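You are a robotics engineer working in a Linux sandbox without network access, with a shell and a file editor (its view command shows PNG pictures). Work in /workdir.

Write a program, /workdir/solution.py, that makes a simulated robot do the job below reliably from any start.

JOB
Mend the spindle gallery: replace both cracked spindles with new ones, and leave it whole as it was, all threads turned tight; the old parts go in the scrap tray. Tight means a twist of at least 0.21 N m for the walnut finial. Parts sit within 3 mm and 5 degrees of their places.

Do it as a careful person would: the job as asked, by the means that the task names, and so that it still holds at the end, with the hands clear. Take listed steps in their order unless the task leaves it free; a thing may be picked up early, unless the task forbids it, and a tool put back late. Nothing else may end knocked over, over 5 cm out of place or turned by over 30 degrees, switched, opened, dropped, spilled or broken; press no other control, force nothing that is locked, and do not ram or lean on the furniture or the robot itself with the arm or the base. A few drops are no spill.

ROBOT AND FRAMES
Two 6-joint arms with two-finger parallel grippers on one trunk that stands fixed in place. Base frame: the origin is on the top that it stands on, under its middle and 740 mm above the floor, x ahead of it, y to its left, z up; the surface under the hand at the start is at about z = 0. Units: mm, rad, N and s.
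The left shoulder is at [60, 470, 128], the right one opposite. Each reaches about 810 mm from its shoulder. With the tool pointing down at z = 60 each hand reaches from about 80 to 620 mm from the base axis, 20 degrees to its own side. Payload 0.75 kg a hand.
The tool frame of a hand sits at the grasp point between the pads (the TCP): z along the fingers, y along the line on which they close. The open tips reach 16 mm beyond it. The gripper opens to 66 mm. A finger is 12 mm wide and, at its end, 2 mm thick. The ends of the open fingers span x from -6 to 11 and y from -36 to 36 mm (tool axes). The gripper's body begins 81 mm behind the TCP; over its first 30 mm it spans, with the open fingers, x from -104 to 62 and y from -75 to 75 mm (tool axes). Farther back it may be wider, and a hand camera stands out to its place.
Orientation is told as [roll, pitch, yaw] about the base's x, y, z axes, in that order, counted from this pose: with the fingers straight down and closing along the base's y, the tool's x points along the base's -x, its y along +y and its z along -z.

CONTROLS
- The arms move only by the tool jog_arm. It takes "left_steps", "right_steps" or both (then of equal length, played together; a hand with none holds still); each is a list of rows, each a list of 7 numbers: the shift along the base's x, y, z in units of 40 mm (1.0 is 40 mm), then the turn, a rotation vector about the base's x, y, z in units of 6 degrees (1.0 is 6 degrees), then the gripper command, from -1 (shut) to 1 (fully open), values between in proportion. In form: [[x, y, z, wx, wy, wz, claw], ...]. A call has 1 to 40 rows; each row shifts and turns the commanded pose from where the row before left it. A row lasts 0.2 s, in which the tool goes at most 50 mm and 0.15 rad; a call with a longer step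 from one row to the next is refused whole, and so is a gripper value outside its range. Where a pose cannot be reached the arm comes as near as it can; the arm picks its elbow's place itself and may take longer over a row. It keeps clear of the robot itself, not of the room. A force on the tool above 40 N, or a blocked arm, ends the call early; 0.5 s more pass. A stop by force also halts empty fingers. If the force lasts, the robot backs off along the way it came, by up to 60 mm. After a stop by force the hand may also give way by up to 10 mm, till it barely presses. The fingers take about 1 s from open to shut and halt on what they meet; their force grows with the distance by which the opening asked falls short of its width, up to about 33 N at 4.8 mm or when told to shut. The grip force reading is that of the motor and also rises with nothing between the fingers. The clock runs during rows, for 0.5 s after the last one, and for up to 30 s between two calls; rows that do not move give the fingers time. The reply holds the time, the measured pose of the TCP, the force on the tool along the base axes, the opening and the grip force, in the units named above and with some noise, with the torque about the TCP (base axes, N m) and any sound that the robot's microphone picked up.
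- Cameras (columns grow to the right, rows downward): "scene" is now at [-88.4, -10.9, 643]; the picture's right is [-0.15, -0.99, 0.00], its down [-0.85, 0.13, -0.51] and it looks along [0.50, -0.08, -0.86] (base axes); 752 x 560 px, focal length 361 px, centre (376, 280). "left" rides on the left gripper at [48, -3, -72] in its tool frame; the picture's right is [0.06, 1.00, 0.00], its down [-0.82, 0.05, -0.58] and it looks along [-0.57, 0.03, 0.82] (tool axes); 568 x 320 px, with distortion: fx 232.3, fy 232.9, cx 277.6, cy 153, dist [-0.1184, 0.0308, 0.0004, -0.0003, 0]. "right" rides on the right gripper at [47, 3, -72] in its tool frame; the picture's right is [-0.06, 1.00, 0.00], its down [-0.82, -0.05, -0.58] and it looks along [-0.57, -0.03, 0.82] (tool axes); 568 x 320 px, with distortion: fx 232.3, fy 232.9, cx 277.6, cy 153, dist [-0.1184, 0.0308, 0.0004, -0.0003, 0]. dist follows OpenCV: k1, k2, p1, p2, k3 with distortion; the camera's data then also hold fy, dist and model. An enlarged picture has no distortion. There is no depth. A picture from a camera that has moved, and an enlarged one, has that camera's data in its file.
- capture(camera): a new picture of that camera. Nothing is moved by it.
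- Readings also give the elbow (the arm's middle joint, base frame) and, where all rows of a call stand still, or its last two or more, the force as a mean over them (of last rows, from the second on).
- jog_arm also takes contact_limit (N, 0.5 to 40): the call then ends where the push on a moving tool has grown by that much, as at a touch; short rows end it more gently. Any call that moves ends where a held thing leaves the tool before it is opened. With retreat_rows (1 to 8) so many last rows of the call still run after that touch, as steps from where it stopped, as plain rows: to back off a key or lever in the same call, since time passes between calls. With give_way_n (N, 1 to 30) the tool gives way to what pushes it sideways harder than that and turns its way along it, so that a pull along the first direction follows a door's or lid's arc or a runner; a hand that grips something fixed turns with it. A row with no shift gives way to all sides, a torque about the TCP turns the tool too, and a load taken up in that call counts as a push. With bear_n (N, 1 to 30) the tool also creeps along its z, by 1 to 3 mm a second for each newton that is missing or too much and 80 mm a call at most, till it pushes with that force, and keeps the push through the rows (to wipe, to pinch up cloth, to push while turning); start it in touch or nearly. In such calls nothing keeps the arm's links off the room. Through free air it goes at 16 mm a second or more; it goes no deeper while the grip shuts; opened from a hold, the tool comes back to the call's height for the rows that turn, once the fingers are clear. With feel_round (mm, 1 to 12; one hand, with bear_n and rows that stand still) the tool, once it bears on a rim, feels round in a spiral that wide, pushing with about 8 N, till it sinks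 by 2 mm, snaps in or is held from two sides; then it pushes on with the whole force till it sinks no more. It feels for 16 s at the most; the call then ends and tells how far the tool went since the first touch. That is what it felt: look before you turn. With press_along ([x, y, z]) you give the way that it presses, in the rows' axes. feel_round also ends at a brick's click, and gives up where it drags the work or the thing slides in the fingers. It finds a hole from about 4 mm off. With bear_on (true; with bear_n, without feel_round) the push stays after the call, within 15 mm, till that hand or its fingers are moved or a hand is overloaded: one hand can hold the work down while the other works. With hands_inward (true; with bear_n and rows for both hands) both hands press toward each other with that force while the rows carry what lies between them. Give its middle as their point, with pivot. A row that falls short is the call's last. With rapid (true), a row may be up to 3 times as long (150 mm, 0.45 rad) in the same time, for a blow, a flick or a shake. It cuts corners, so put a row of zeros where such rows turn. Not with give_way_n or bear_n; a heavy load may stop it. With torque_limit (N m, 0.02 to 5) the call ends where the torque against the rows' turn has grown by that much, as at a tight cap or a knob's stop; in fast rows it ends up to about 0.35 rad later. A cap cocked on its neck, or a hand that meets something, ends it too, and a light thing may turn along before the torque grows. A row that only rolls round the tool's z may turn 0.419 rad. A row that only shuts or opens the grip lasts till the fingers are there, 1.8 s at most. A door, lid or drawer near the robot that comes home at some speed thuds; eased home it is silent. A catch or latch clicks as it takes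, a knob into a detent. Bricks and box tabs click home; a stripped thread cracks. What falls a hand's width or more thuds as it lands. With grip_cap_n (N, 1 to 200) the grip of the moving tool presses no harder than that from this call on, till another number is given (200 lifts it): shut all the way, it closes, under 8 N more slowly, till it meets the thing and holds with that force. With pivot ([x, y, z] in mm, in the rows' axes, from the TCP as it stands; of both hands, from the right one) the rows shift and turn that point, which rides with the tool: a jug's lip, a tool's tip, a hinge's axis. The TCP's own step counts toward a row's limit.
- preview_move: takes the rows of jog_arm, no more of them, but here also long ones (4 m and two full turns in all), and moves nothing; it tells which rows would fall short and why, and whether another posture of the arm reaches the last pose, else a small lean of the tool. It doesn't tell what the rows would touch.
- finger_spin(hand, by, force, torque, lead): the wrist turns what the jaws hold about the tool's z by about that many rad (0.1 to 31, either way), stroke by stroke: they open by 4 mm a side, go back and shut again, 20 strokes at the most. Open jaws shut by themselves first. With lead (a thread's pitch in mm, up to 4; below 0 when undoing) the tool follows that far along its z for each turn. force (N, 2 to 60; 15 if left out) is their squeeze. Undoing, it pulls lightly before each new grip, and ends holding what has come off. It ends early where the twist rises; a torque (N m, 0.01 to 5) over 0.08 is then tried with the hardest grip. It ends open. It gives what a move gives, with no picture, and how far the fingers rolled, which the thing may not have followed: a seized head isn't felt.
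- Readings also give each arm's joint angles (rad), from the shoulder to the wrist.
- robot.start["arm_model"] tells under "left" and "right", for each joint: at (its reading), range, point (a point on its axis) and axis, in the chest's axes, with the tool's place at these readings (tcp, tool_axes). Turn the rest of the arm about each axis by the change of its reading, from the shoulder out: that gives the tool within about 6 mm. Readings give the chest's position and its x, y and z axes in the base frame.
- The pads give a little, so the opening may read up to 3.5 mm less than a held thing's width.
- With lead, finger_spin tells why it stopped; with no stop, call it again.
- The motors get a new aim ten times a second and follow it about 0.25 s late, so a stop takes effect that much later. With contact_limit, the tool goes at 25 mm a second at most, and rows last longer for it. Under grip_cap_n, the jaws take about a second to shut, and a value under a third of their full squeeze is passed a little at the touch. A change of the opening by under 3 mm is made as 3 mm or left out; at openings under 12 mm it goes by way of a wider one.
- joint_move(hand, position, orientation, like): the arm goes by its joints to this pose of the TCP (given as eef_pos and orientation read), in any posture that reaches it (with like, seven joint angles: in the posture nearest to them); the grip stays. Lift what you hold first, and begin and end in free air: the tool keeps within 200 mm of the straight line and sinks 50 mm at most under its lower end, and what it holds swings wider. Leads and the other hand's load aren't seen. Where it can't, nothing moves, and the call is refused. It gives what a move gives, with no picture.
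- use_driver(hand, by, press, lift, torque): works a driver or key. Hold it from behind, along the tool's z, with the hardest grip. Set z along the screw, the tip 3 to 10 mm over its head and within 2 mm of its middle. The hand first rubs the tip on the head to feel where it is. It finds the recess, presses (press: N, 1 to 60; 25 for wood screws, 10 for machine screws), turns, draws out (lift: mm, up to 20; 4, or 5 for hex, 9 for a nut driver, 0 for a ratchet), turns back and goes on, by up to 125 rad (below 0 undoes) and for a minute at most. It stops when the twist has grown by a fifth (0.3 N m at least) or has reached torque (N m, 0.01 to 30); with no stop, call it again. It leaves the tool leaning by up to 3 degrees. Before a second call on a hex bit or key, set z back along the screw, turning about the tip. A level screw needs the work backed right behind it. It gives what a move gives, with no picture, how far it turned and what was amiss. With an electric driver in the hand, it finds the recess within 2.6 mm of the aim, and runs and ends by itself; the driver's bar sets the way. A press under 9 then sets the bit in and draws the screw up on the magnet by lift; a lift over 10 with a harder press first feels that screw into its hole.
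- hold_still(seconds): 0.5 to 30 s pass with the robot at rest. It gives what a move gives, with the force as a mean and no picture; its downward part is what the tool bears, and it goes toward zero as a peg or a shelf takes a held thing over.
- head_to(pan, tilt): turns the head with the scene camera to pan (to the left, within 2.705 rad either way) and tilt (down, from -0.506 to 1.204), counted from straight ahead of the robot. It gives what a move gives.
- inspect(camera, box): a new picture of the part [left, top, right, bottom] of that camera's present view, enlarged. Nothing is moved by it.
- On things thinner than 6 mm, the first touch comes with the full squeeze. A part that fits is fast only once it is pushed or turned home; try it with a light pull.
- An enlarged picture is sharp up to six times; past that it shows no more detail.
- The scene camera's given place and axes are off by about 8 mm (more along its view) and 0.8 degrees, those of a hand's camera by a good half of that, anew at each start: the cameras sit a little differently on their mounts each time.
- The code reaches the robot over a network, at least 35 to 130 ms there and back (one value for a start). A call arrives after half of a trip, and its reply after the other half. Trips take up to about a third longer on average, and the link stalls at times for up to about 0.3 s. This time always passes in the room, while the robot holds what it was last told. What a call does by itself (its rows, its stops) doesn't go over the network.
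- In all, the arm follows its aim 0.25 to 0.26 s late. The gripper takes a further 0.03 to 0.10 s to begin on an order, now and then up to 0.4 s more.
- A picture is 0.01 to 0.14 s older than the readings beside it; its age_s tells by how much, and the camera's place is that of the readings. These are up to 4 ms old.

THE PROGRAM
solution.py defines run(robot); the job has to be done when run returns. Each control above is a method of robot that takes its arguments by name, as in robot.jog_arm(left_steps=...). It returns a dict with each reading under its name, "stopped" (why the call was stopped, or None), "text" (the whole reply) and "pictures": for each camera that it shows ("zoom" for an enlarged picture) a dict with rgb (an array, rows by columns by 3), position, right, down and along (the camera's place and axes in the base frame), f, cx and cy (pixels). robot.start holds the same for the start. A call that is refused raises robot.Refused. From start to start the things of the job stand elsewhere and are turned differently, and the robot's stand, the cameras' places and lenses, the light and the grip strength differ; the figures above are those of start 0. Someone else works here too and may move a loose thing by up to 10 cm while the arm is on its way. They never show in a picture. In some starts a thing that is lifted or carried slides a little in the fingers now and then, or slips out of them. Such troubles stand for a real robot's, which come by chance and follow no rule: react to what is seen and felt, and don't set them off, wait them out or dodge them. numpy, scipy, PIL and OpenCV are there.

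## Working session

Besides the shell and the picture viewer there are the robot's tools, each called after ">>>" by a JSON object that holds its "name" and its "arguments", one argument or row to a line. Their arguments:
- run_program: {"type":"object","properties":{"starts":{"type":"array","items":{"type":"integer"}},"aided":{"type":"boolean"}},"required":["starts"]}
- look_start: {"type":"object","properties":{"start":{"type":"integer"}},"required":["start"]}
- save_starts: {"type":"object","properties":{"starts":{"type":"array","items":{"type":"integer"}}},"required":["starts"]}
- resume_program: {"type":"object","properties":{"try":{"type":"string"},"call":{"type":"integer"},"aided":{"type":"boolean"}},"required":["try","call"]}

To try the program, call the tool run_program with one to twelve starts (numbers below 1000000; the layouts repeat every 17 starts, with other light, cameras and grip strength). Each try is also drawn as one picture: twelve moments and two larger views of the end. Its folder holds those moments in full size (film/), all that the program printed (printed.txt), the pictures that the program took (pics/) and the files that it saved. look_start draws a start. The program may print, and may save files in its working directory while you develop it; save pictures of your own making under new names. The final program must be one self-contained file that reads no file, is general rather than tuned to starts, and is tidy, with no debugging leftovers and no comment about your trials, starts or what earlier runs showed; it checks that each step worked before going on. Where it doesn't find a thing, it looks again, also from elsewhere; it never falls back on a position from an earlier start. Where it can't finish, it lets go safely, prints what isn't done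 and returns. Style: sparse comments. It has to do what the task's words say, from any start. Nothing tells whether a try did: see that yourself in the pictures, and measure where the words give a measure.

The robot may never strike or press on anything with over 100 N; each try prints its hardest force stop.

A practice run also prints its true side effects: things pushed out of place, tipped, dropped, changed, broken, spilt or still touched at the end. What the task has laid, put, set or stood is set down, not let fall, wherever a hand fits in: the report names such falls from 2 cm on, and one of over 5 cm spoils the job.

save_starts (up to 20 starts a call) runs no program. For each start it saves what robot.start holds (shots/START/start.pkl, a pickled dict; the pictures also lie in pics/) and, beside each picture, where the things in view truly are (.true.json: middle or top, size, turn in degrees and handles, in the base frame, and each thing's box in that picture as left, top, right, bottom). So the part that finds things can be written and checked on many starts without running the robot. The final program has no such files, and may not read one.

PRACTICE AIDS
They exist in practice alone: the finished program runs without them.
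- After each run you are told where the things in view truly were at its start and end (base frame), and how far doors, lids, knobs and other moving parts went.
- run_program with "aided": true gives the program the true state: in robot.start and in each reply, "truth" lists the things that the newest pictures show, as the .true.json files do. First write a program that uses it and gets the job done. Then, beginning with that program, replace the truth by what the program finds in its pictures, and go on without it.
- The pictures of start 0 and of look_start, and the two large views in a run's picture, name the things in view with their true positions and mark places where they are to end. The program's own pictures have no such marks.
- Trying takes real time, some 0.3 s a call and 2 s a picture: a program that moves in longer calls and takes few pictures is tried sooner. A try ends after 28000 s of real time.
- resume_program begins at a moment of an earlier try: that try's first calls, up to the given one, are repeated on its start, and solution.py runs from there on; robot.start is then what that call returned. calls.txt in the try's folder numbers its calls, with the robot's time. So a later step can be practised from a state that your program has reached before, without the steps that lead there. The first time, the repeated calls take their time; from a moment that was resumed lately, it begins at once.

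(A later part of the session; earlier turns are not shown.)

>>> {"name": "run_program", "arguments": {
  "starts": [1003,1004,1005,1006,1007,1008,1012,1014,1015,1016]
}}

```text
start 1003: the program ran to its end; ended at 947 s after 435 calls; force stops 0; side effects: none; picture: runs/042_start1003/film.png
truly, at the start (base frame, mm): oak rail base middle [258.0, -34.0, 77.0], turned -51.0 degrees; oak spindle middle [178.0, 64.0, 78.0], turned -51.0 degrees; oak spindle middle [205.0, 232.0, 70.0], turned -90.0 degrees; oak spindle middle [231.0, -1.0, 78.0], turned -51.0 degrees; oak spindle middle [205.0, 182.0, 70.0], turned -90.0 degrees; oak spindle middle [311.0, -99.0, 78.0], turned -51.0 degrees; oak spindle middle [337.0, -132.0, 78.0], turned -51.0 degrees; oak handrail middle [258.0, -34.0, 135.0], turned -51.0 degrees; walnut finial middle [258.0, -34.0, 161.0], turned -51.0 degrees; cracked spindle middle [205.0, 31.0, 78.0], turned -51.0 degrees; cracked spindle middle [284.0, -66.0, 78.0], turned -51.0 degrees; scrap tray top [319.0, -339.0, 4.0], turned -102.0 degrees; spindle holder middle [274.0, 207.0, 11.0], turned -90.0 degrees; scrap tray middle [319.0, -339.0, 15.0], turned -102.0 degrees; leaflet middle [571.0, 58.0, 133.0], turned -106.0 degrees
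truly, at the end (base frame, mm): oak rail base middle [240.0, -52.0, 77.0], turned -52.0 degrees; oak spindle middle [163.0, 48.0, 78.0], turned -52.0 degrees; oak spindle middle [266.0, -85.0, 78.0], turned -82.0 degrees; oak spindle middle [215.0, -18.0, 78.0], turned -52.0 degrees; oak spindle middle [189.0, 15.0, 78.0], turned -89.0 degrees; oak spindle middle [292.0, -118.0, 78.0], turned -52.0 degrees; oak spindle middle [317.0, -151.0, 78.0], turned -52.0 degrees; oak handrail middle [240.0, -52.0, 135.0], turned -52.0 degrees; walnut finial middle [240.0, -52.0, 161.0], turned 78.0 degrees; cracked spindle middle [319.0, -356.0, 13.0], turned 79.0 degrees; cracked spindle middle [327.0, -314.0, 13.0], turned -101.0 degrees; scrap tray top [322.0, -336.0, 4.0], turned -102.0 degrees; scrap tray middle [322.0, -336.0, 15.0], turned -102.0 degrees; walnut brace middle [333.0, 575.0, 18.0], turned -90.0 degrees; walnut brace middle [295.0, 575.0, 18.0], turned -90.0 degrees; walnut brace middle [371.0, 575.0, 18.0], turned -90.0 degrees

start 1004: the program ran to its end; ended at 991 s after 486 calls; force stops 0; side effects: none; picture: runs/042_start1004/film.png
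truly, at the start (base frame, mm): oak rail base middle [323.0, -38.0, 77.0], turned -128.0 degrees; oak spindle middle [401.0, 62.0, 78.0], turned -128.0 degrees; oak spindle middle [280.0, 292.0, 70.0], turned -99.0 degrees; oak spindle middle [349.0, -4.0, 78.0], turned -128.0 degrees; oak spindle middle [272.0, 243.0, 70.0], turned -99.0 degrees; oak spindle middle [271.0, -104.0, 78.0], turned -128.0 degrees; oak spindle middle [246.0, -137.0, 78.0], turned -128.0 degrees; oak handrail middle [323.0, -38.0, 135.0], turned -128.0 degrees; walnut finial middle [323.0, -38.0, 161.0], turned -128.0 degrees; cracked spindle middle [375.0, 29.0, 78.0], turned -128.0 degrees; cracked spindle middle [297.0, -71.0, 78.0], turned -128.0 degrees; scrap tray top [300.0, -309.0, 4.0], turned -120.0 degrees; spindle holder middle [344.0, 257.0, 11.0], turned -99.0 degrees; scrap tray middle [300.0, -309.0, 15.0], turned -120.0 degrees; leaflet middle [621.0, -6.0, 133.0], turned -88.0 degrees
truly, at the end (base frame, mm): oak rail base middle [314.0, -44.0, 77.0], turned -130.0 degrees; oak spindle middle [395.0, 51.0, 78.0], turned -131.0 degrees; oak spindle middle [286.0, -76.0, 78.0], turned -170.0 degrees; oak spindle middle [341.0, -12.0, 78.0], turned -130.0 degrees; oak spindle middle [368.0, 20.0, 78.0], turned -144.0 degrees; oak spindle middle [259.0, -108.0, 78.0], turned -130.0 degrees; oak spindle middle [232.0, -140.0, 78.0], turned -130.0 degrees; oak handrail middle [314.0, -44.0, 135.0], turned -130.0 degrees; walnut finial middle [314.0, -44.0, 161.0], turned -62.0 degrees; cracked spindle middle [289.0, -329.0, 13.0], turned -120.0 degrees; cracked spindle middle [311.0, -291.0, 13.0], turned -120.0 degrees; scrap tray top [301.0, -309.0, 4.0], turned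 -120.0 degrees; scrap tray middle [301.0, -309.0, 15.0], turned -120.0 degrees; walnut brace middle [333.0, 575.0, 18.0], turned -90.0 degrees; walnut brace middle [295.0, 575.0, 18.0], turned -90.0 degrees; walnut brace middle [371.0, 575.0, 18.0], turned -90.0 degrees

start 1005: the program ran to its end; ended at 815 s after 381 calls; force stops 0; side effects: gallery finial is still touched; picture: runs/042_start1005/film.png
truly, at the start (base frame, mm): oak rail base middle [260.0, 6.0, 77.0], turned -104.0 degrees; oak spindle middle [291.0, 128.0, 78.0], turned -104.0 degrees; oak spindle middle [188.0, 293.0, 70.0], turned -64.0 degrees; oak spindle middle [270.0, 46.0, 78.0], turned -104.0 degrees; oak spindle middle [209.0, 248.0, 70.0], turned -64.0 degrees; oak spindle middle [240.0, -76.0, 78.0], turned -104.0 degrees; oak spindle middle [230.0, -117.0, 78.0], turned -104.0 degrees; oak handrail middle [260.0, 6.0, 135.0], turned -104.0 degrees; walnut finial middle [260.0, 6.0, 161.0], turned -104.0 degrees; cracked spindle middle [280.0, 87.0, 78.0], turned -104.0 degrees; cracked spindle middle [250.0, -35.0, 78.0], turned -104.0 degrees; scrap tray top [202.0, -301.0, 4.0], turned -97.0 degrees; spindle holder middle [261.0, 300.0, 11.0], turned -64.0 degrees; leaflet middle [538.0, -33.0, 133.0], turned -81.0 degrees; scrap tray middle [202.0, -301.0, 15.0], turned -97.0 degrees
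truly, at the end (base frame, mm): oak rail base middle [270.0, 6.0, 77.0], turned -106.0 degrees; oak spindle middle [305.0, 128.0, 78.0], turned -106.0 degrees; oak spindle middle [294.0, 87.0, 78.0], turned -74.0 degrees; oak spindle middle [282.0, 47.0, 78.0], turned -106.0 degrees; oak spindle middle [259.0, -34.0, 78.0], turned -79.0 degrees; oak spindle middle [248.0, -74.0, 78.0], turned -106.0 degrees; oak spindle middle [236.0, -115.0, 78.0], turned -105.0 degrees; oak handrail middle [270.0, 7.0, 135.0], turned -106.0 degrees; walnut finial middle [272.0, 6.0, 176.0], turned -73.0 degrees; cracked spindle middle [196.0, -328.0, 13.0], turned -96.0 degrees; cracked spindle middle [208.0, -259.0, 13.0], turned 83.0 degrees; scrap tray top [203.0, -298.0, 4.0], turned -97.0 degrees; leaflet middle [538.0, -33.0, 133.0], turned -81.0 degrees; spindle holder middle [261.0, 300.0, 11.0], turned -64.0 degrees; scrap tray middle [203.0, -298.0, 15.0], turned -97.0 degrees
TROUBLE 380 start_thread the gallery is not where it was
FAILED 381 TypeError("can't multiply sequence by non-int of type 'numpy.bool'") ['start_thread', 'lower_in', '<lambda>', 'find', 'staged', 'work', 'recover', 'back_off', 'lift']

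start 1006: the program ran to its end; ended at 956 s after 467 calls; force stops 0; side effects: none; picture: runs/042_start1006/film.png
truly, at the start (base frame, mm): oak rail base middle [284.0, 63.0, 77.0], turned -62.0 degrees; oak spindle middle [226.0, 174.0, 78.0], turned -62.0 degrees; oak spindle middle [134.0, 346.0, 70.0], turned -82.0 degrees; oak spindle middle [265.0, 100.0, 78.0], turned -62.0 degrees; oak spindle middle [140.0, 296.0, 70.0], turned -82.0 degrees; oak spindle middle [323.0, -12.0, 78.0], turned -62.0 degrees; oak spindle middle [343.0, -49.0, 78.0], turned -62.0 degrees; oak handrail middle [284.0, 63.0, 135.0], turned -62.0 degrees; walnut finial middle [284.0, 63.0, 161.0], turned -62.0 degrees; cracked spindle middle [245.0, 137.0, 78.0], turned -62.0 degrees; cracked spindle middle [304.0, 26.0, 78.0], turned -62.0 degrees; scrap tray top [228.0, -263.0, 4.0], turned -112.0 degrees; spindle holder middle [206.0, 330.0, 11.0], turned -82.0 degrees; scrap tray middle [228.0, -263.0, 15.0], turned -112.0 degrees
truly, at the end (base frame, mm): oak rail base middle [276.0, 74.0, 77.0], turned -66.0 degrees; oak spindle middle [225.0, 189.0, 78.0], turned -66.0 degrees; oak spindle middle [293.0, 35.0, 78.0], turned 29.0 degrees; oak spindle middle [259.0, 112.0, 78.0], turned -66.0 degrees; oak spindle middle [242.0, 150.0, 78.0], turned -83.0 degrees; oak spindle middle [310.0, -3.0, 78.0], turned -66.0 degrees; oak spindle middle [327.0, -41.0, 78.0], turned -66.0 degrees; oak handrail middle [276.0, 74.0, 135.0], turned -66.0 degrees; walnut finial middle [276.0, 74.0, 161.0], turned -34.0 degrees; cracked spindle middle [237.0, -242.0, 13.0], turned -112.0 degrees; cracked spindle middle [222.0, -280.0, 13.0], turned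 -112.0 degrees; scrap tray top [229.0, -263.0, 4.0], turned -112.0 degrees; spindle holder middle [205.0, 330.0, 11.0], turned -82.0 degrees; walnut brace middle [271.0, 625.0, 18.0], turned -90.0 degrees; scrap tray middle [229.0, -263.0, 15.0], turned -112.0 degrees; walnut brace middle [233.0, 625.0, 18.0], turned -90.0 degrees

start 1007: the program ran to its end; ended at 938 s after 433 calls; force stops 1, the hardest at 42 N; side effects: none; picture: runs/042_start1007/film.png
truly, at the start (base frame, mm): oak rail base middle [196.0, 45.0, 77.0], turned -78.0 degrees; oak spindle middle [170.0, 168.0, 78.0], turned -78.0 degrees; oak spindle middle [141.0, 349.0, 70.0], turned -82.0 degrees; oak spindle middle [187.0, 86.0, 78.0], turned -78.0 degrees; oak spindle middle [147.0, 299.0, 70.0], turned -82.0 degrees; oak spindle middle [214.0, -37.0, 78.0], turned -78.0 degrees; oak spindle middle [223.0, -78.0, 78.0], turned -78.0 degrees; oak handrail middle [196.0, 45.0, 135.0], turned -78.0 degrees; walnut finial middle [196.0, 45.0, 161.0], turned -78.0 degrees; cracked spindle middle [178.0, 127.0, 78.0], turned -78.0 degrees; cracked spindle middle [205.0, 4.0, 78.0], turned -78.0 degrees; scrap tray top [157.0, -280.0, 4.0], turned -128.0 degrees; spindle holder middle [212.0, 333.0, 11.0], turned -82.0 degrees; leaflet middle [451.0, 20.0, 133.0], turned -86.0 degrees; scrap tray middle [157.0, -280.0, 15.0], turned -128.0 degrees; walnut brace middle [321.0, 575.0, 18.0], turned -90.0 degrees
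truly, at the end (base frame, mm): oak rail base middle [198.0, 57.0, 77.0], turned -82.0 degrees; oak spindle middle [181.0, 182.0, 78.0], turned -82.0 degrees; oak spindle middle [203.0, 16.0, 78.0], turned 6.0 degrees; oak spindle middle [192.0, 99.0, 78.0], turned -82.0 degrees; oak spindle middle [187.0, 141.0, 78.0], turned -91.0 degrees; oak spindle middle [209.0, -26.0, 78.0], turned -83.0 degrees; oak spindle middle [214.0, -68.0, 78.0], turned -83.0 degrees; oak handrail middle [198.0, 57.0, 135.0], turned -82.0 degrees; walnut finial middle [198.0, 57.0, 161.0], turned 153.0 degrees; cracked spindle middle [166.0, -268.0, 13.0], turned -127.0 degrees; cracked spindle middle [140.0, -301.0, 13.0], turned -128.0 degrees; scrap tray top [151.0, -287.0, 4.0], turned -127.0 degrees; walnut brace middle [321.0, 575.0, 18.0], turned -90.0 degrees; walnut brace middle [283.0, 575.0, 18.0], turned -90.0 degrees; spindle holder middle [213.0, 333.0, 11.0], turned -82.0 degrees; walnut brace middle [245.0, 575.0, 18.0], turned -90.0 degrees

start 1008: the program ran to its end; ended at 14 s after 7 calls; force stops 0; side effects: none; picture: runs/042_start1008/film.png
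truly, at the start (base frame, mm): oak rail base middle [353.0, 62.0, 77.0], turned -54.0 degrees; oak spindle middle [278.0, 163.0, 78.0], turned -54.0 degrees; oak spindle middle [276.0, 348.0, 70.0], turned -94.0 degrees; oak spindle middle [328.0, 96.0, 78.0], turned -54.0 degrees; oak spindle middle [273.0, 298.0, 70.0], turned -94.0 degrees; oak spindle middle [403.0, -5.0, 78.0], turned -54.0 degrees; oak spindle middle [428.0, -39.0, 78.0], turned -54.0 degrees; oak handrail middle [353.0, 62.0, 135.0], turned -54.0 degrees; walnut finial middle [353.0, 62.0, 161.0], turned -54.0 degrees; cracked spindle middle [303.0, 130.0, 78.0], turned -54.0 degrees; cracked spindle middle [378.0, 28.0, 78.0], turned -54.0 degrees; scrap tray top [218.0, -299.0, 4.0], turned -106.0 degrees; spindle holder middle [343.0, 318.0, 11.0], turned -94.0 degrees; scrap tray middle [218.0, -299.0, 15.0], turned -106.0 degrees; leaflet middle [614.0, 58.0, 133.0], turned -89.0 degrees
truly, at the end (base frame, mm): oak rail base middle [353.0, 62.0, 77.0], turned -54.0 degrees; oak spindle middle [278.0, 163.0, 78.0], turned -54.0 degrees; oak spindle middle [276.0, 348.0, 70.0], turned -94.0 degrees; oak spindle middle [328.0, 96.0, 78.0], turned -54.0 degrees; oak spindle middle [273.0, 298.0, 70.0], turned -94.0 degrees; oak spindle middle [403.0, -5.0, 78.0], turned -54.0 degrees; oak spindle middle [428.0, -39.0, 78.0], turned -54.0 degrees; oak handrail middle [353.0, 62.0, 135.0], turned -54.0 degrees; walnut finial middle [353.0, 62.0, 161.0], turned -54.0 degrees; cracked spindle middle [303.0, 130.0, 78.0], turned -54.0 degrees; cracked spindle middle [378.0, 28.0, 78.0], turned -54.0 degrees; scrap tray top [218.0, -299.0, 4.0], turned -106.0 degrees; spindle holder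 middle [343.0, 318.0, 11.0], turned -94.0 degrees; walnut brace middle [333.0, 575.0, 18.0], turned -90.0 degrees; walnut brace middle [295.0, 575.0, 18.0], turned -90.0 degrees; walnut brace middle [371.0, 575.0, 18.0], turned -90.0 degrees
FAILED 7 Trouble('the right hand cannot get above [  5. -40.   0.]') ['work', 'survey', 'above']

start 1012: the program ran to its end; ended at 548 s after 229 calls; force stops 0; side effects: none; picture: runs/042_start1012/film.png
truly, at the start (base frame, mm): oak rail base middle [322.0, -38.0, 77.0], turned -50.0 degrees; oak spindle middle [241.0, 59.0, 78.0], turned -50.0 degrees; oak spindle middle [242.0, 259.0, 70.0], turned -107.0 degrees; oak spindle middle [295.0, -5.0, 78.0], turned -50.0 degrees; oak spindle middle [227.0, 212.0, 70.0], turned -107.0 degrees; oak spindle middle [376.0, -102.0, 78.0], turned -50.0 degrees; oak spindle middle [402.0, -135.0, 78.0], turned -50.0 degrees; oak handrail middle [322.0, -38.0, 135.0], turned -50.0 degrees; walnut finial middle [322.0, -38.0, 161.0], turned -50.0 degrees; cracked spindle middle [268.0, 27.0, 78.0], turned -50.0 degrees; cracked spindle middle [349.0, -70.0, 78.0], turned -50.0 degrees; scrap tray top [218.0, -316.0, 4.0], turned -123.0 degrees; spindle holder middle [300.0, 215.0, 11.0], turned -107.0 degrees; scrap tray middle [218.0, -316.0, 15.0], turned -123.0 degrees; leaflet middle [612.0, -28.0, 133.0], turned -95.0 degrees
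truly, at the end (base frame, mm): oak rail base middle [318.0, -59.0, 77.0], turned -45.0 degrees; oak spindle middle [229.0, 30.0, 78.0], turned -45.0 degrees; oak spindle middle [242.0, 259.0, 70.0], turned -107.0 degrees; oak spindle middle [288.0, -29.0, 78.0], turned -45.0 degrees; oak spindle middle [227.0, 212.0, 70.0], turned -107.0 degrees; oak spindle middle [377.0, -118.0, 78.0], turned -45.0 degrees; oak spindle middle [407.0, -148.0, 78.0], turned -45.0 degrees; oak handrail middle [419.0, -379.0, 9.0], turned -91.0 degrees; walnut finial middle [187.0, -111.0, 17.0], turned -44.0 degrees; cracked spindle middle [202.0, -340.0, 13.0], turned -123.0 degrees; cracked spindle middle [226.0, -303.0, 13.0], turned 57.0 degrees; scrap tray top [214.0, -324.0, 4.0], turned -123.0 degrees; leaflet middle [612.0, -28.0, 133.0], turned -95.0 degrees; spindle holder middle [300.0, 215.0, 11.0], turned -107.0 degrees; scrap tray middle [214.0, -324.0, 15.0], turned -123.0 degrees
TROUBLE 205 take_spare the spindle is not where it was
TROUBLE 211 take_spare the spindle is not where it was
TROUBLE 217 take_spare the spindle is not where it was
TROUBLE 223 take_spare the spindle is not where it was
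TROUBLE 229 take_spare the spindle is not where it was
FAILED 229 Trouble('the spindle is not where it was') ['work', 'take_spare', 'take_spindle', 'reach_for', 'find']

start 1014: the program ran to its end; ended at 910 s after 415 calls; force stops 0; side effects: none; picture: runs/042_start1014/film.png
truly, at the start (base frame, mm): oak rail base middle [193.0, -35.0, 77.0], turned -110.0 degrees; oak spindle middle [237.0, 83.0, 78.0], turned -110.0 degrees; oak spindle middle [215.0, 290.0, 70.0], turned -54.0 degrees; oak spindle middle [208.0, 4.0, 78.0], turned -110.0 degrees; oak spindle middle [244.0, 249.0, 70.0], turned -54.0 degrees; oak spindle middle [164.0, -114.0, 78.0], turned -110.0 degrees; oak spindle middle [149.0, -153.0, 78.0], turned -110.0 degrees; oak handrail middle [193.0, -35.0, 135.0], turned -110.0 degrees; walnut finial middle [193.0, -35.0, 161.0], turned -110.0 degrees; cracked spindle middle [222.0, 44.0, 78.0], turned -110.0 degrees; cracked spindle middle [178.0, -74.0, 78.0], turned -110.0 degrees; scrap tray top [283.0, -315.0, 4.0], turned -57.0 degrees; scrap tray middle [283.0, -315.0, 15.0], turned -57.0 degrees; leaflet middle [550.0, 91.0, 133.0], turned -99.0 degrees; spindle holder middle [285.0, 310.0, 11.0], turned -54.0 degrees
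truly, at the end (base frame, mm): oak rail base middle [185.0, -48.0, 77.0], turned -112.0 degrees; oak spindle middle [231.0, 70.0, 78.0], turned -112.0 degrees; oak spindle middle [216.0, 31.0, 78.0], turned -79.0 degrees; oak spindle middle [200.0, -8.0, 78.0], turned -111.0 degrees; oak spindle middle [170.0, -86.0, 78.0], turned -128.0 degrees; oak spindle middle [154.0, -126.0, 78.0], turned -112.0 degrees; oak spindle middle [139.0, -165.0, 78.0], turned -112.0 degrees; oak handrail middle [185.0, -48.0, 135.0], turned -111.0 degrees; walnut finial middle [185.0, -48.0, 161.0], turned 55.0 degrees; cracked spindle middle [297.0, -335.0, 13.0], turned 123.0 degrees; cracked spindle middle [275.0, -298.0, 13.0], turned -56.0 degrees; scrap tray top [287.0, -319.0, 4.0], turned -56.0 degrees; walnut brace middle [321.0, 575.0, 18.0], turned -90.0 degrees; scrap tray middle [287.0, -319.0, 15.0], turned -56.0 degrees; walnut brace middle [283.0, 575.0, 18.0], turned -90.0 degrees; spindle holder middle [285.0, 310.0, 11.0], turned -54.0 degrees

start 1015: the program ran to its end; ended at 908 s after 433 calls; force stops 0; side effects: none; picture: runs/042_start1015/film.png
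truly, at the start (base frame, mm): oak rail base middle [352.0, 71.0, 77.0], turned -135.0 degrees; oak spindle middle [441.0, 160.0, 78.0], turned -135.0 degrees; oak spindle middle [186.0, 379.0, 70.0], turned -123.0 degrees; oak spindle middle [381.0, 101.0, 78.0], turned -135.0 degrees; oak spindle middle [159.0, 337.0, 70.0], turned -123.0 degrees; oak spindle middle [292.0, 12.0, 78.0], turned -135.0 degrees; oak spindle middle [263.0, -18.0, 78.0], turned -135.0 degrees; oak handrail middle [352.0, 71.0, 135.0], turned -135.0 degrees; walnut finial middle [352.0, 71.0, 161.0], turned -135.0 degrees; cracked spindle middle [411.0, 130.0, 78.0], turned -135.0 degrees; cracked spindle middle [322.0, 41.0, 78.0], turned -135.0 degrees; scrap tray top [155.0, -196.0, 4.0], turned -59.0 degrees; spindle holder middle [230.0, 320.0, 11.0], turned -123.0 degrees; leaflet middle [623.0, 116.0, 133.0], turned -90.0 degrees; scrap tray middle [155.0, -196.0, 15.0], turned -59.0 degrees
truly, at the end (base frame, mm): oak rail base middle [340.0, 84.0, 77.0], turned -134.0 degrees; oak spindle middle [427.0, 175.0, 78.0], turned -134.0 degrees; oak spindle middle [398.0, 144.0, 78.0], turned -145.0 degrees; oak spindle middle [369.0, 114.0, 78.0], turned -134.0 degrees; oak spindle middle [311.0, 53.0, 78.0], turned -165.0 degrees; oak spindle middle [282.0, 23.0, 78.0], turned -134.0 degrees; oak spindle middle [253.0, -7.0, 78.0], turned -133.0 degrees; oak handrail middle [340.0, 83.0, 135.0], turned -134.0 degrees; walnut finial middle [340.0, 84.0, 161.0], turned 2.0 degrees; cracked spindle middle [147.0, -176.0, 13.0], turned -59.0 degrees; cracked spindle middle [166.0, -213.0, 13.0], turned 121.0 degrees; scrap tray top [155.0, -197.0, 4.0], turned -59.0 degrees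; walnut brace middle [333.0, 575.0, 18.0], turned -90.0 degrees; walnut brace middle [295.0, 575.0, 18.0], turned -90.0 degrees; walnut brace middle [371.0, 575.0, 18.0], turned -90.0 degrees; walnut brace middle [257.0, 575.0, 18.0], turned -90.0 degrees

start 1016: the program ran to its end; ended at 615 s after 276 calls; force stops 0; side effects: none; picture: runs/042_start1016/film.png
truly, at the start (base frame, mm): oak rail base middle [236.0, 65.0, 77.0], turned -162.0 degrees; oak spindle middle [356.0, 103.0, 78.0], turned -162.0 degrees; oak spindle middle [319.0, 358.0, 70.0], turned -107.0 degrees; oak spindle middle [276.0, 77.0, 78.0], turned -162.0 degrees; oak spindle middle [305.0, 310.0, 70.0], turned -107.0 degrees; oak spindle middle [116.0, 26.0, 78.0], turned -162.0 degrees; oak handrail middle [236.0, 65.0, 135.0], turned -162.0 degrees; walnut finial middle [236.0, 65.0, 161.0], turned -162.0 degrees; cracked spindle middle [316.0, 90.0, 78.0], turned -162.0 degrees; scrap tray top [268.0, -332.0, 4.0], turned -72.0 degrees; spindle holder middle [378.0, 314.0, 11.0], turned -107.0 degrees; scrap tray middle [268.0, -332.0, 15.0], turned -72.0 degrees; leaflet middle [536.0, 1.0, 133.0], turned -98.0 degrees; walnut brace middle [333.0, 575.0, 18.0], turned -90.0 degrees; walnut brace middle [295.0, 575.0, 18.0], turned -90.0 degrees; walnut brace middle [371.0, 575.0, 18.0], turned -90.0 degrees
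truly, at the end (base frame, mm): oak rail base middle [243.0, 73.0, 77.0], turned -164.0 degrees; oak spindle middle [364.0, 108.0, 78.0], turned -164.0 degrees; oak spindle middle [323.0, 96.0, 78.0], turned -113.0 degrees; oak spindle middle [283.0, 85.0, 78.0], turned -164.0 degrees; oak spindle middle [202.0, 62.0, 78.0], turned 159.0 degrees; oak spindle middle [162.0, 50.0, 78.0], turned -164.0 degrees; oak spindle middle [121.0, 39.0, 78.0], turned -164.0 degrees; oak handrail middle [170.0, 253.0, 9.0], turned 176.0 degrees; walnut finial middle [214.0, 312.0, 17.0], turned -46.0 degrees; cracked spindle middle [265.0, -313.0, 13.0], turned 108.0 degrees; cracked spindle middle [274.0, -344.0, 13.0], turned 108.0 degrees; scrap tray top [269.0, -326.0, 4.0], turned -72.0 degrees; spindle holder middle [377.0, 313.0, 11.0], turned -106.0 degrees; scrap tray middle [269.0, -326.0, 15.0], turned -72.0 degrees; leaflet middle [536.0, 1.0, 133.0], turned -98.0 degrees; walnut brace middle [219.0, 575.0, 18.0], turned -90.0 degrees
TROUBLE 275 seat_rail the left hand has lost its load
FAILED 276 Trouble('the left hand has lost its load') ['seat_rail', 'travel', 'swing', 'play', 'play', 'jog', 'staged', 'work', 'recover', 'back_off', 'grip', 'jog']
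```

```bash
cd /workdir; grep -h "^ #" runs/042_start*/log.txt | grep -v "torque_limit': 0.[0-9]*} .*| None | \[\]\|the torque grew" | cut -c1-420; echo; grep -A14 "STEP take_rail 2" runs/042_start1016/log.txt | cut -c1-150;  tail -8 runs/042_start1016/calls.txt; echo; grep "fit\|spares\|locat" runs/042_start1008/log.txt | cut -c1-130; echo; sed -n '/STEP take_spare/,/TROUBLE/p' runs/042_start1012/log.txt | head -12| cut -c1-130; grep spares runs/042_start1012/log.txt;  sed -n '/STEP start_thread/,/TROUBLE/p' runs/042_start1005/log.txt | cut -c1-130
```

```text
 #196 jog_arm {} [ 139.  -295.7   20.7] F[0.5 0.5 8.3] M[-0.01  0.03  0.02] w17.3 g31 t457 | stopped in row 7 (right hand): the force on the tool passed its limit at 42 N (the readings are from after the stop); the commanded pose is now the measured one | []
 #275 jog_arm {} [188.5 171.2 125.5] F[ 0.3 -1.3  1.2] M[0.19 0.12 0.01] w0.0 g22 t614 | stopped in row 4 (left hand): the held thing left the tool; the commanded pose is now the measured one | []

STEP take_rail 262
CHECKPOINT 262_take_rail call 262
  fit 67 ['left '] handrai 111/0.98 z 0.9
   agree hand 111/0.98
  fit 68 ['left '] handrai 166/0.99 z 0.4
   agree hand 166/0.99
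  fit 69 ['left '] handrai 233/1.00 z 0.6
   agree hand 233/1.00
   miss [ 0.22 -0.77 -0.75] [ 0.13  0.52 -0.24]
STEP seat_rail 274
CHECKPOINT 274_seat_rail call 274
 #275 jog_arm {} [188.5 171.2 125.5] F[ 0.3 -1.3  1.2] M[0.19 0.12 0.01] w0.0 g22 t614 | stopped in row 4 (left hand): the held thing left the tool; t
TROUBLE 275 seat_rail the left hand has lost its load
Traceback (most recent call last):
  File "solution.py", line 1827, in work
269 600.2 s capture
270 602.1 s jog_arm
271 604.0 s jog_arm
272 606.0 s jog_arm
273 607.4 s jog_arm
274 612.0 s jog_arm
275 613.9 s jog_arm
276 614.9 s jog_arm

  fit 1 ['left '] fingers 122/0.98 z 0.9
  fit 2 ['right'] fingers 136/1.00 z 2.5
  fit 3 ['scene'] finial 3/0.13 gallery 17/0.18 handrai 47/0.56 spindle 34/0.16 z 2.1
  fit 4 ['scene'] finial 5/0.23 gallery 4/0.04 handrai 35/0.42 spindle 19/0.09 z 0.4
  fit 5 ['scene'] finial 4/0.18 gallery 7/0.07 handrai 32/0.40 spindle 22/0.10 z 0.7
  fit 6 ['scene'] finial 7/0.32 gallery 27/0.28 handrai 25/0.30 spindle 43/0.20 z 3.3
   located gallery False [0. 0. 0.] [0. 0. 0.] 0 0
  fit 7 ['scene'] holder 139/0.94 z 0.5
   located holder True [0. 0. 0.] [343.17 311.66   0.  ] 0 -5
  fit 8 ['scene'] scrap t 92/1.00 z 0.8
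   located scrap tray True [0. 0. 0.] [ 210.9  -293.35    0.  ] 0 -107
  fit 9 ['scene'] leaflet 205/0.85 z 1.4
  fit 10 ['scenez'] finial 20/0.37 gallery 2/0.01 handrai 63/0.24 spindle 0/0.00 z 3.3
  fit 11 ['scenez'] holder 354/0.89 z 1.2
   spares [0.94 0.95 0.   0.11 0.06 0.01 0.01 0.01]
  fit 12 ['scenez'] holder 332/1.00 spindle 408/0.97 z 2.4

STEP take_spare 201
CHECKPOINT 201_take_spare call 201
  fit 54 ['left '] holder 0/0.00 spindle 18/0.32 z 0.4
  fit 55 ['left '] holder 0/0.00 spindle 26/0.42 z 1.8
TROUBLE 205 take_spare the spindle is not where it was
STEP take_spare 208
CHECKPOINT 208_take_spare call 208
  fit 78 ['left '] holder 0/0.00 spindle 18/0.17 z 1.7
  fit 79 ['left '] holder 0/0.00 spindle 37/0.29 z 3.6
TROUBLE 211 take_spare the spindle is not where it was
STEP take_spare 214
CHECKPOINT 214_take_spare call 214
   spares [0.09 0.09 0.13 0.11 0.23 0.13 0.3  0.2 ]
STEP start_thread 370
CHECKPOINT 370_start_thread call 370
  fit 97 ['left '] finial 48/1.00 gallery 20/0.59 handrai 50/0.86 spindle 0/0.00 z 1.0
   agree gall 20/0.59 fini 48/1.00
  fit 98 ['left '] finial 44/0.90 gallery 0/0.00 handrai 71/0.89 spindle 0/0.00 z 1.1
   agree gall 0/0.00 fini 44/0.90
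  fit 99 ['left '] finial 44/0.92 gallery 0/0.00 handrai 70/0.89 spindle 0/0.00 z 0.6
   agree gall 0/0.00 fini 44/0.92
TROUBLE 380 start_thread the gallery is not where it was
```

View /workdir/runs/042_start1016/film.png

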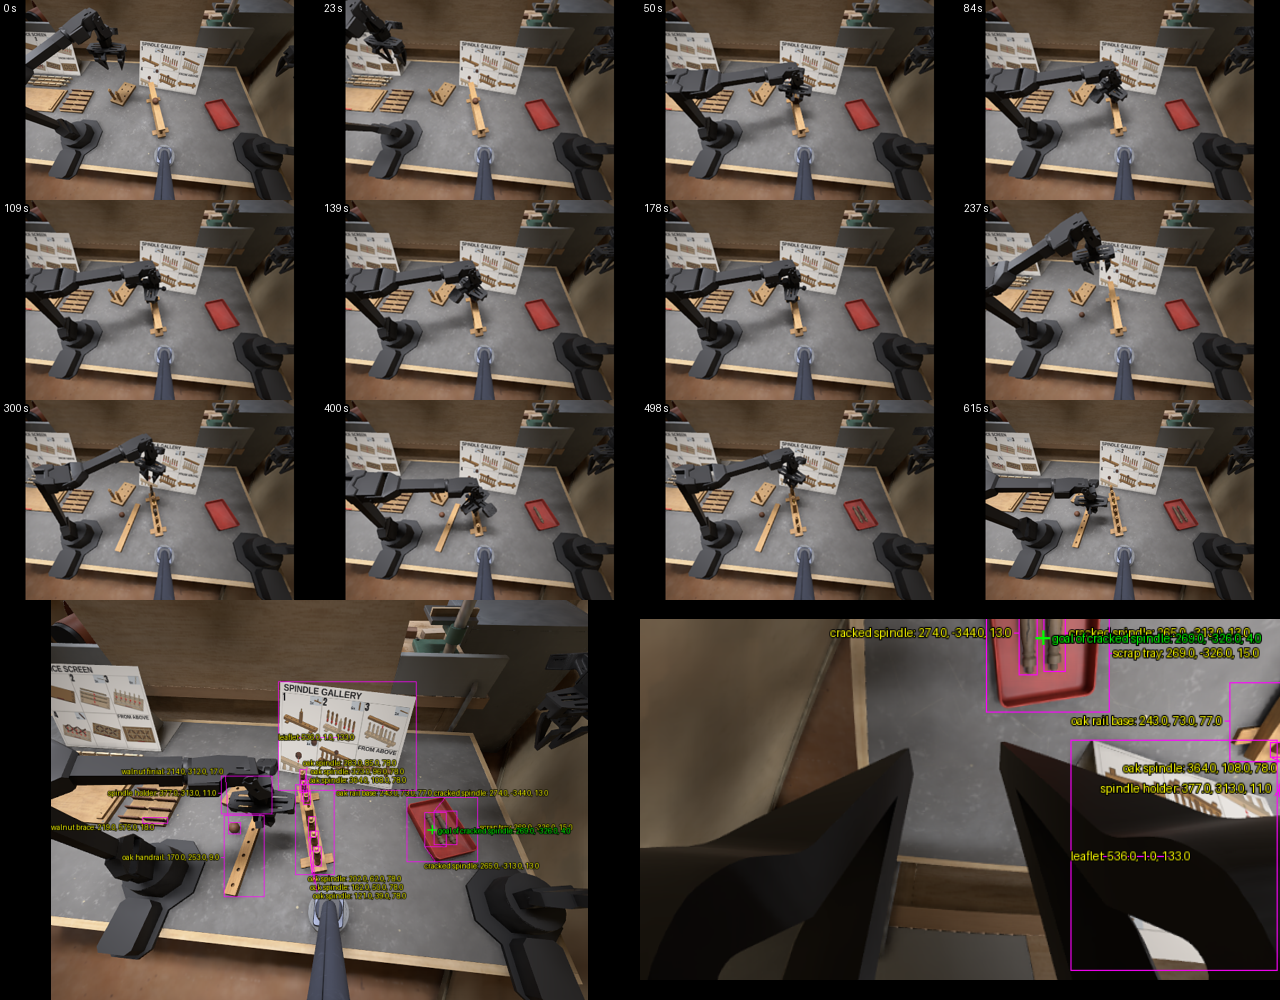

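```bash
cd /workdir; wc -l src/*.py dev/*.py; cat src/a_geom.py src/a2_parts.py
```

```text
    53 src/a2_parts.py
   225 src/a_geom.py
   355 src/b_vision.py
   280 src/c_arm.py
   179 src/d_find.py
   186 src/e_hand.py
   558 src/f_job.py
     4 dev/all.py
    19 dev/an1.py
     5 dev/an10.py
    25 dev/an11.py
    14 dev/an12.py
    20 dev/an13.py
    16 dev/an14.py
    19 dev/an15.py
    18 dev/an2.py
    27 dev/an3.py
    24 dev/an4.py
    46 dev/an5.py
    11 dev/an6.py
    35 dev/an7.py
    16 dev/an8.py
    34 dev/an9.py
    78 dev/hooks.py
    45 dev/kin.py
    12 dev/lay.py
    24 dev/lib.py
     6 dev/mk.py
     6 dev/off.py
    83 dev/sim.py
    30 dev/stages.py
    16 dev/survey.py
    14 dev/t1.py
    32 dev/x1.py
    19 dev/x2.py
    26 dev/x3.py
    29 dev/x4.py
    17 dev/x5.py
    30 dev/x6.py
    33 dev/x7.py
     5 dev/x8.py
    19 dev/x9.py
  2693 total
"""Mend the spindle gallery: swap both cracked spindles, refit the handrail, tighten the finial."""
import functools

import cv2
import numpy as np
from scipy.spatial.distance import cdist
from scipy.spatial.transform import Rotation

DEG = np.pi / 180
UP = np.array([0.0, 0.0, 1.0])


class Trouble(Exception):
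    """A step could not be done."""


class OutOfReach(Trouble):
    """A hand has no pose from which to do a step."""


# ---------------------------------------------------------------- poses

def turn(v):
    return cv2.Rodrigues(np.asarray(v, float))[0]


def rotvec(R):
    return Rotation.from_matrix(R).as_rotvec()


def pose(p=(0, 0, 0), R=None, yaw=0.0):
    T = np.eye(4)
    T[:3, :3] = turn(UP * yaw) if R is None else R
    T[:3, 3] = p
    return T


def inv(T):
    return pose(-T[:3, :3].T @ T[:3, 3], T[:3, :3].T)


def apply(T, p):
    return np.asarray(p, float) @ T[:3, :3].T + T[:3, 3]


def shifted(T, d):
    return pose(T[:3, 3] + d, T[:3, :3])


def yaw_of(T):
    return np.arctan2(T[1, 0], T[0, 0])


def tilt_of(T):
    return np.arccos(min(1.0, abs(T[2, 2])))


def wrap(a, period=2 * np.pi):
    return (a + period / 2) % period - period / 2


def unit(v):
    return v / (np.linalg.norm(v, axis=-1, keepdims=True) + 1e-12)


def heading(a):
    return np.array([np.cos(a), np.sin(a), 0.0])


def ramp(x, low, high):
    return np.clip((x - low) / (high - low), 0, 1)


def grid(*axes):
    return np.stack(np.meshgrid(*axes, indexing="ij"), -1).reshape(-1, len(axes))


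def tool_yaw(T):
    return np.arctan2(-T[0, 1], T[1, 1])


def tool_pose(p, yaw, lean=0.0):
    """Fingers down; a positive lean swings the tips away from the camera's side."""
    return pose(p, turn(UP * yaw) @ turn([0, -lean, 0]) @ np.diag([-1.0, 1, -1]))


# ---------------------------------------------------------------- shapes

class Box:
    def __init__(self, centre, size, foot_edges=True):
        self.c, self.h, self.foot_edges = np.array(centre, float), np.array(size, float) / 2, foot_edges

    def edges(self, eye, step):
        """Points, tangents and outward directions of the edges that face the eye."""
        out = []
        e = eye - self.c
        for k, i, j in ((0, 1, 2), (1, 0, 2), (2, 0, 1)):
            n = max(2, int(2 * self.h[k] / step))
            for si in (-1, 1):
                for sj in (-1, 1):
                    front = si * e[i] > self.h[i], sj * e[j] > self.h[j]
                    if not any(front) or (j == 2 and sj < 0 and not self.foot_edges):
                        continue
                    P, D, N = np.zeros((3, n, 3))
                    P[:, k] = ((np.arange(n) + 0.5) / n * 2 - 1) * (self.h[k] - 1)
                    P[:, i], P[:, j], D[:, k] = si * self.h[i], sj * self.h[j], 1
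                    if not all(front):
                        N[:, i], N[:, j] = si, sj
                    out.append((P + self.c, D, N))
        return out

    def hides(self, P, eye):
        d = eye - P
        d = np.where(np.abs(d) < 1e-9, 1e-9, d)
        a, b = (self.c - self.h + 0.1 - P) / d, (self.c + self.h - 0.1 - P) / d
        return np.maximum(np.minimum(a, b).max(1), 0) < np.minimum(np.maximum(a, b).min(1), 1)

    def distance(self, P):
        d = np.abs(P - self.c) - self.h
        return np.linalg.norm(np.maximum(d, 0), axis=-1) + np.minimum(d.max(-1), 0)


class Turned:
    """A solid of revolution about z; the profile is (radius, height), rising."""

    def __init__(self, profile, at=(0, 0, 0)):
        self.rz, self.c = np.array(profile, float), np.array(at, float)

    def edges(self, eye, step):
        e = eye - self.c
        rho, phi = np.hypot(e[0], e[1]), np.arctan2(e[1], e[0])
        rz = np.vstack([[0, self.rz[0, 1]], self.rz, [0, self.rz[-1, 1]]])
        seg = np.diff(rz, axis=0)
        nrm = unit(np.c_[seg[:, 1], -seg[:, 0]])
        out = []
        for k in range(1, len(seg)):
            r, z = rz[k]
            a, b = nrm[k - 1], nrm[k]
            th = np.linspace(0, 2 * np.pi, max(12, int(2 * np.pi * r / step * 1.5)), endpoint=False)
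            fa, fb = (m[0] * (rho * np.cos(th - phi) - r) + m[1] * (e[2] - z) > 0 for m in (a, b))
            convex = a[0] * b[1] - a[1] * b[0] > 0
            rim = (fa != fb) & convex
            keep = rim | (fa & fb & convex & (a @ b < 0.5))
            c, s, m = np.cos(th[keep]), np.sin(th[keep]), unit(a + b)
            out.append((np.c_[r * c, r * s, z + 0 * c] + self.c, np.c_[-s, c, 0 * c],
                        np.c_[m[0] * c, m[0] * s, m[1] + 0 * c] * rim[keep, None]))
            if k < len(seg) - 1 and b[0] * rho > 1e-6:
                cos = (b[0] * r - b[1] * (e[2] - z)) / (b[0] * rho)
                n = int(np.hypot(*seg[k]) / step * 1.5 + 0.5)
                if abs(cos) < 1 and n:
                    q = rz[k] + np.outer((np.arange(n) + 0.5) / n, seg[k])
                    for t in (phi + np.arccos(cos), phi - np.arccos(cos)):
                        M = np.array([heading(t), UP])
                        out.append((q @ M + self.c, np.tile(unit(seg[k]) @ M, (n, 1)), np.tile(b @ M, (n, 1))))
        return out

    def hides(self, P, eye):
        p, d = P - self.c, eye - P
        (z0, z1), big = self.rz[[0, -1], 1], self.rz[:, 0].max()
        a, b = (d[:, :2] ** 2).sum(1) + 1e-9, (p[:, :2] * d[:, :2]).sum(1)
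        disc = b * b - a * ((p[:, :2] ** 2).sum(1) - big ** 2)
        root = np.sqrt(np.maximum(disc, 0))
        dz = np.where(np.abs(d[:, 2]) < 1e-9, 1e-9, d[:, 2])
        ta, tb = (z0 + 0.1 - p[:, 2]) / dz, (z1 - 0.1 - p[:, 2]) / dz
        lo = np.maximum.reduce([(-b - root) / a, np.minimum(ta, tb), 0 * a])
        hi = np.minimum.reduce([(-b + root) / a, np.maximum(ta, tb), 0 * a + 1])
        hit = (disc > 0) & (lo < hi)
        t = lo[hit, None] + (hi - lo)[hit, None] * np.linspace(0, 1, 40)
        q = p[hit, None] + t[..., None] * d[hit, None]
        hit[hit] = (np.hypot(q[..., 0], q[..., 1]) < np.interp(q[..., 2], self.rz[:, 1], self.rz[:, 0]) - 0.2).any(1)
        return hit

    def distance(self, P):
        p = P - self.c
        z = np.clip(p[..., 2:] + [-25, -12, -5, 0, 5, 12, 25], self.rz[0, 1], self.rz[-1, 1])
        out = np.hypot(p[..., :1], p[..., 1:2]) - np.interp(z, self.rz[:, 1], self.rz[:, 0])
        return np.hypot(np.maximum(out, 0), p[..., 2:] - z).min(-1)


class Mark:
    """Edges without a body."""

    def hides(self, P, eye):
        return np.zeros(len(P), bool)

    def distance(self, P):
        return np.full(P.shape[:-1], np.inf)


class Bulk(Box):
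    """A body to keep clear of, without edges."""

    hides = Mark.hides

    def edges(self, eye, step):
        return []


class Hole(Mark):
    """The mouth of a hole in a face that looks up."""

    def __init__(self, radius, at):
        self.r, self.c = radius, np.array(at, float)

    def edges(self, eye, step):
        if eye[2] <= self.c[2]:
            return []
        th = np.linspace(0, 2 * np.pi, max(12, int(9 * self.r / step)), endpoint=False)
        c, s = np.cos(th), np.sin(th)
        return [(np.c_[c, s, 0 * c] * self.r + self.c, np.c_[-s, c, 0 * c], np.zeros((len(c), 3)))]


class Wire(Mark):
    """A line of corners that is always in sight."""

    def __init__(self, corners):
        self.corners = np.array(corners, float)
        self.c = self.corners.mean(0)

    def edges(self, eye, step):
        out = []
        for a, b in zip(self.corners, self.corners[1:]):
            n = max(1, int(2 * np.linalg.norm(b - a) / step))
            out.append((a + np.outer((np.arange(n) + 0.5) / n, b - a), np.tile(unit(b - a), (n, 1)), np.zeros((n, 3))))
        return out


# ---------------------------------------------------------------- the parts (mm)

SLOTS = (-126.0, -84.0, -42.0, 42.0, 84.0, 126.0)
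BASE_TOP, RAIL_SEAT, RAIL_TOP, STUD_TOP, HOLDER_TOP = 30.0, 126.0, 144.0, 154.0, 22.0
TENON, SPINDLE_LENGTH = 10.0, 116.0
HOLDER_SLOTS = [(x, y) for x in (-69.0, -23.0, 23.0, 69.0) for y in (-25.0, 25.0)]

BASE = [Box((0, 0, 19), (300, 44, 22), False), Box((-112, 0, 4), (28, 96, 8), False),
        Box((112, 0, 4), (28, 96, 8), False), Box((0, 0, 78), (21, 21, 96), False),
        Turned([(4, RAIL_SEAT), (4, STUD_TOP - 2), (3, STUD_TOP)])] + [Hole(5.5, (x, 0, BASE_TOP)) for x in SLOTS]
RAIL = [Box((0, 0, 9), (300, 32, 18)), Hole(4.5, (0, 0, 18))]
HALF_SPINDLE = [(3.6, 0), (5, 1.6), (5, 10), (9, 10.01), (9, 19), (6.5, 22.5), (8.2, 26), (6.6, 30.5), (9.5, 48)]
SPINDLE = [Turned(HALF_SPINDLE + [(r, SPINDLE_LENGTH - z) for r, z in HALF_SPINDLE[::-1]])]
FINIAL = [Turned([(12, 0), (12, 3.5), (16.5, 8.5), (16.5, 22.5), (12.3, 30), (5, 33.5)])]
HOLDER = [Box((0, 0, 11), (184, 96, 22), False)] + [Hole(5.5, (x, y, HOLDER_TOP)) for x, y in HOLDER_SLOTS]
TRAY = [Wire([(x, -85, 30), (x, 85, 30)]) for x in (-65, 65)] + [Wire([(-55, y, 30), (55, y, 30)]) for y in (-95, 95)]
TRAY += [Bulk((x, 0, 15), (5, 190, 30)) for x in (-62.5, 62.5)] + [Bulk((0, y, 15), (130, 5, 30)) for y in (-92.5, 92.5)]
LEAFLET_FACE = [(-210, -91, 0), (210, -91, 0), (210, 57, 265), (-210, 57, 265)]
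LEAFLET = [Wire(LEAFLET_FACE + LEAFLET_FACE[:1])]
LEAFLET += [Bulk((0, 2.5 + 7.4 * k, 13.25 * (k + 1)), (420, 187 - 14.8 * k, 26.5 * (k + 1))) for k in range(10)]
STAND = [Turned([(58, 0), (58, 50), (36, 80), (36, 660)])]
STAND += [Turned([(135, 0), (135, 15), (90, 16), (90, 170)], (60, y, 0)) for y in (-470, 470)]


def rectangle(length, width, z):
    return [(-length / 2, -width / 2, z), (length / 2, -width / 2, z), (length / 2, width / 2, z), (-length / 2, width / 2, z)]


def finger_corners(width, side, length=25.0):
    """Outline of a fingertip as its own hand's camera sees it, in the tool frame."""
    y = width / 2 - 0.05
    return np.array([(8.05 + 0.2 * length, y + 1.55 + 0.457 * length, 16 - length), (8.05, y + 1.55, 16), (8.05, y, 16),
                     (-2.05, y, 16), (-2.05 - 0.358 * length, y + 0.1 * length, 16 - length)]) * [1, side, 1]


def frustum(near, far, count):
    """Points that fill the space between two rectangles, each given as x0, x1, y0, y1, z."""
    a, b, c = grid(*(np.linspace(0, 1, n) for n in count)).T
    x0, x1, y0, y1, z = (np.outer(1 - c, near) + np.outer(c, far)).T
    return np.c_[x0 + a * (x1 - x0), y0 + b * (y1 - y0), z]


@functools.lru_cache(None)
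def hand_parts(width):
    """Point clouds in the tool frame: two fingertips, their roots, the body, the camera and the wrist."""
    y = width / 2
    tip, knuckle, root = (-6, 9, y, y + 2, 16), (-16, 16, y, y + 20, -22), (-34, 28, y, y + 42, -81)
    parts = [frustum(a, b, (4, 2, 6)) * [1, s, 1] for a, b in ((tip, knuckle), (knuckle, root)) for s in (1, -1)]
    return parts + [frustum((-104, 62, -75, 75, -81), (-104, 62, -75, 75, -130), (9, 8, 2)),
                    frustum((35, 70, -24, 24, -58), (35, 85, -24, 24, -110), (3, 3, 2)),
                    frustum((-45, 45, -45, 45, -130), (-45, 45, -45, 45, -240), (3, 3, 4))]
```

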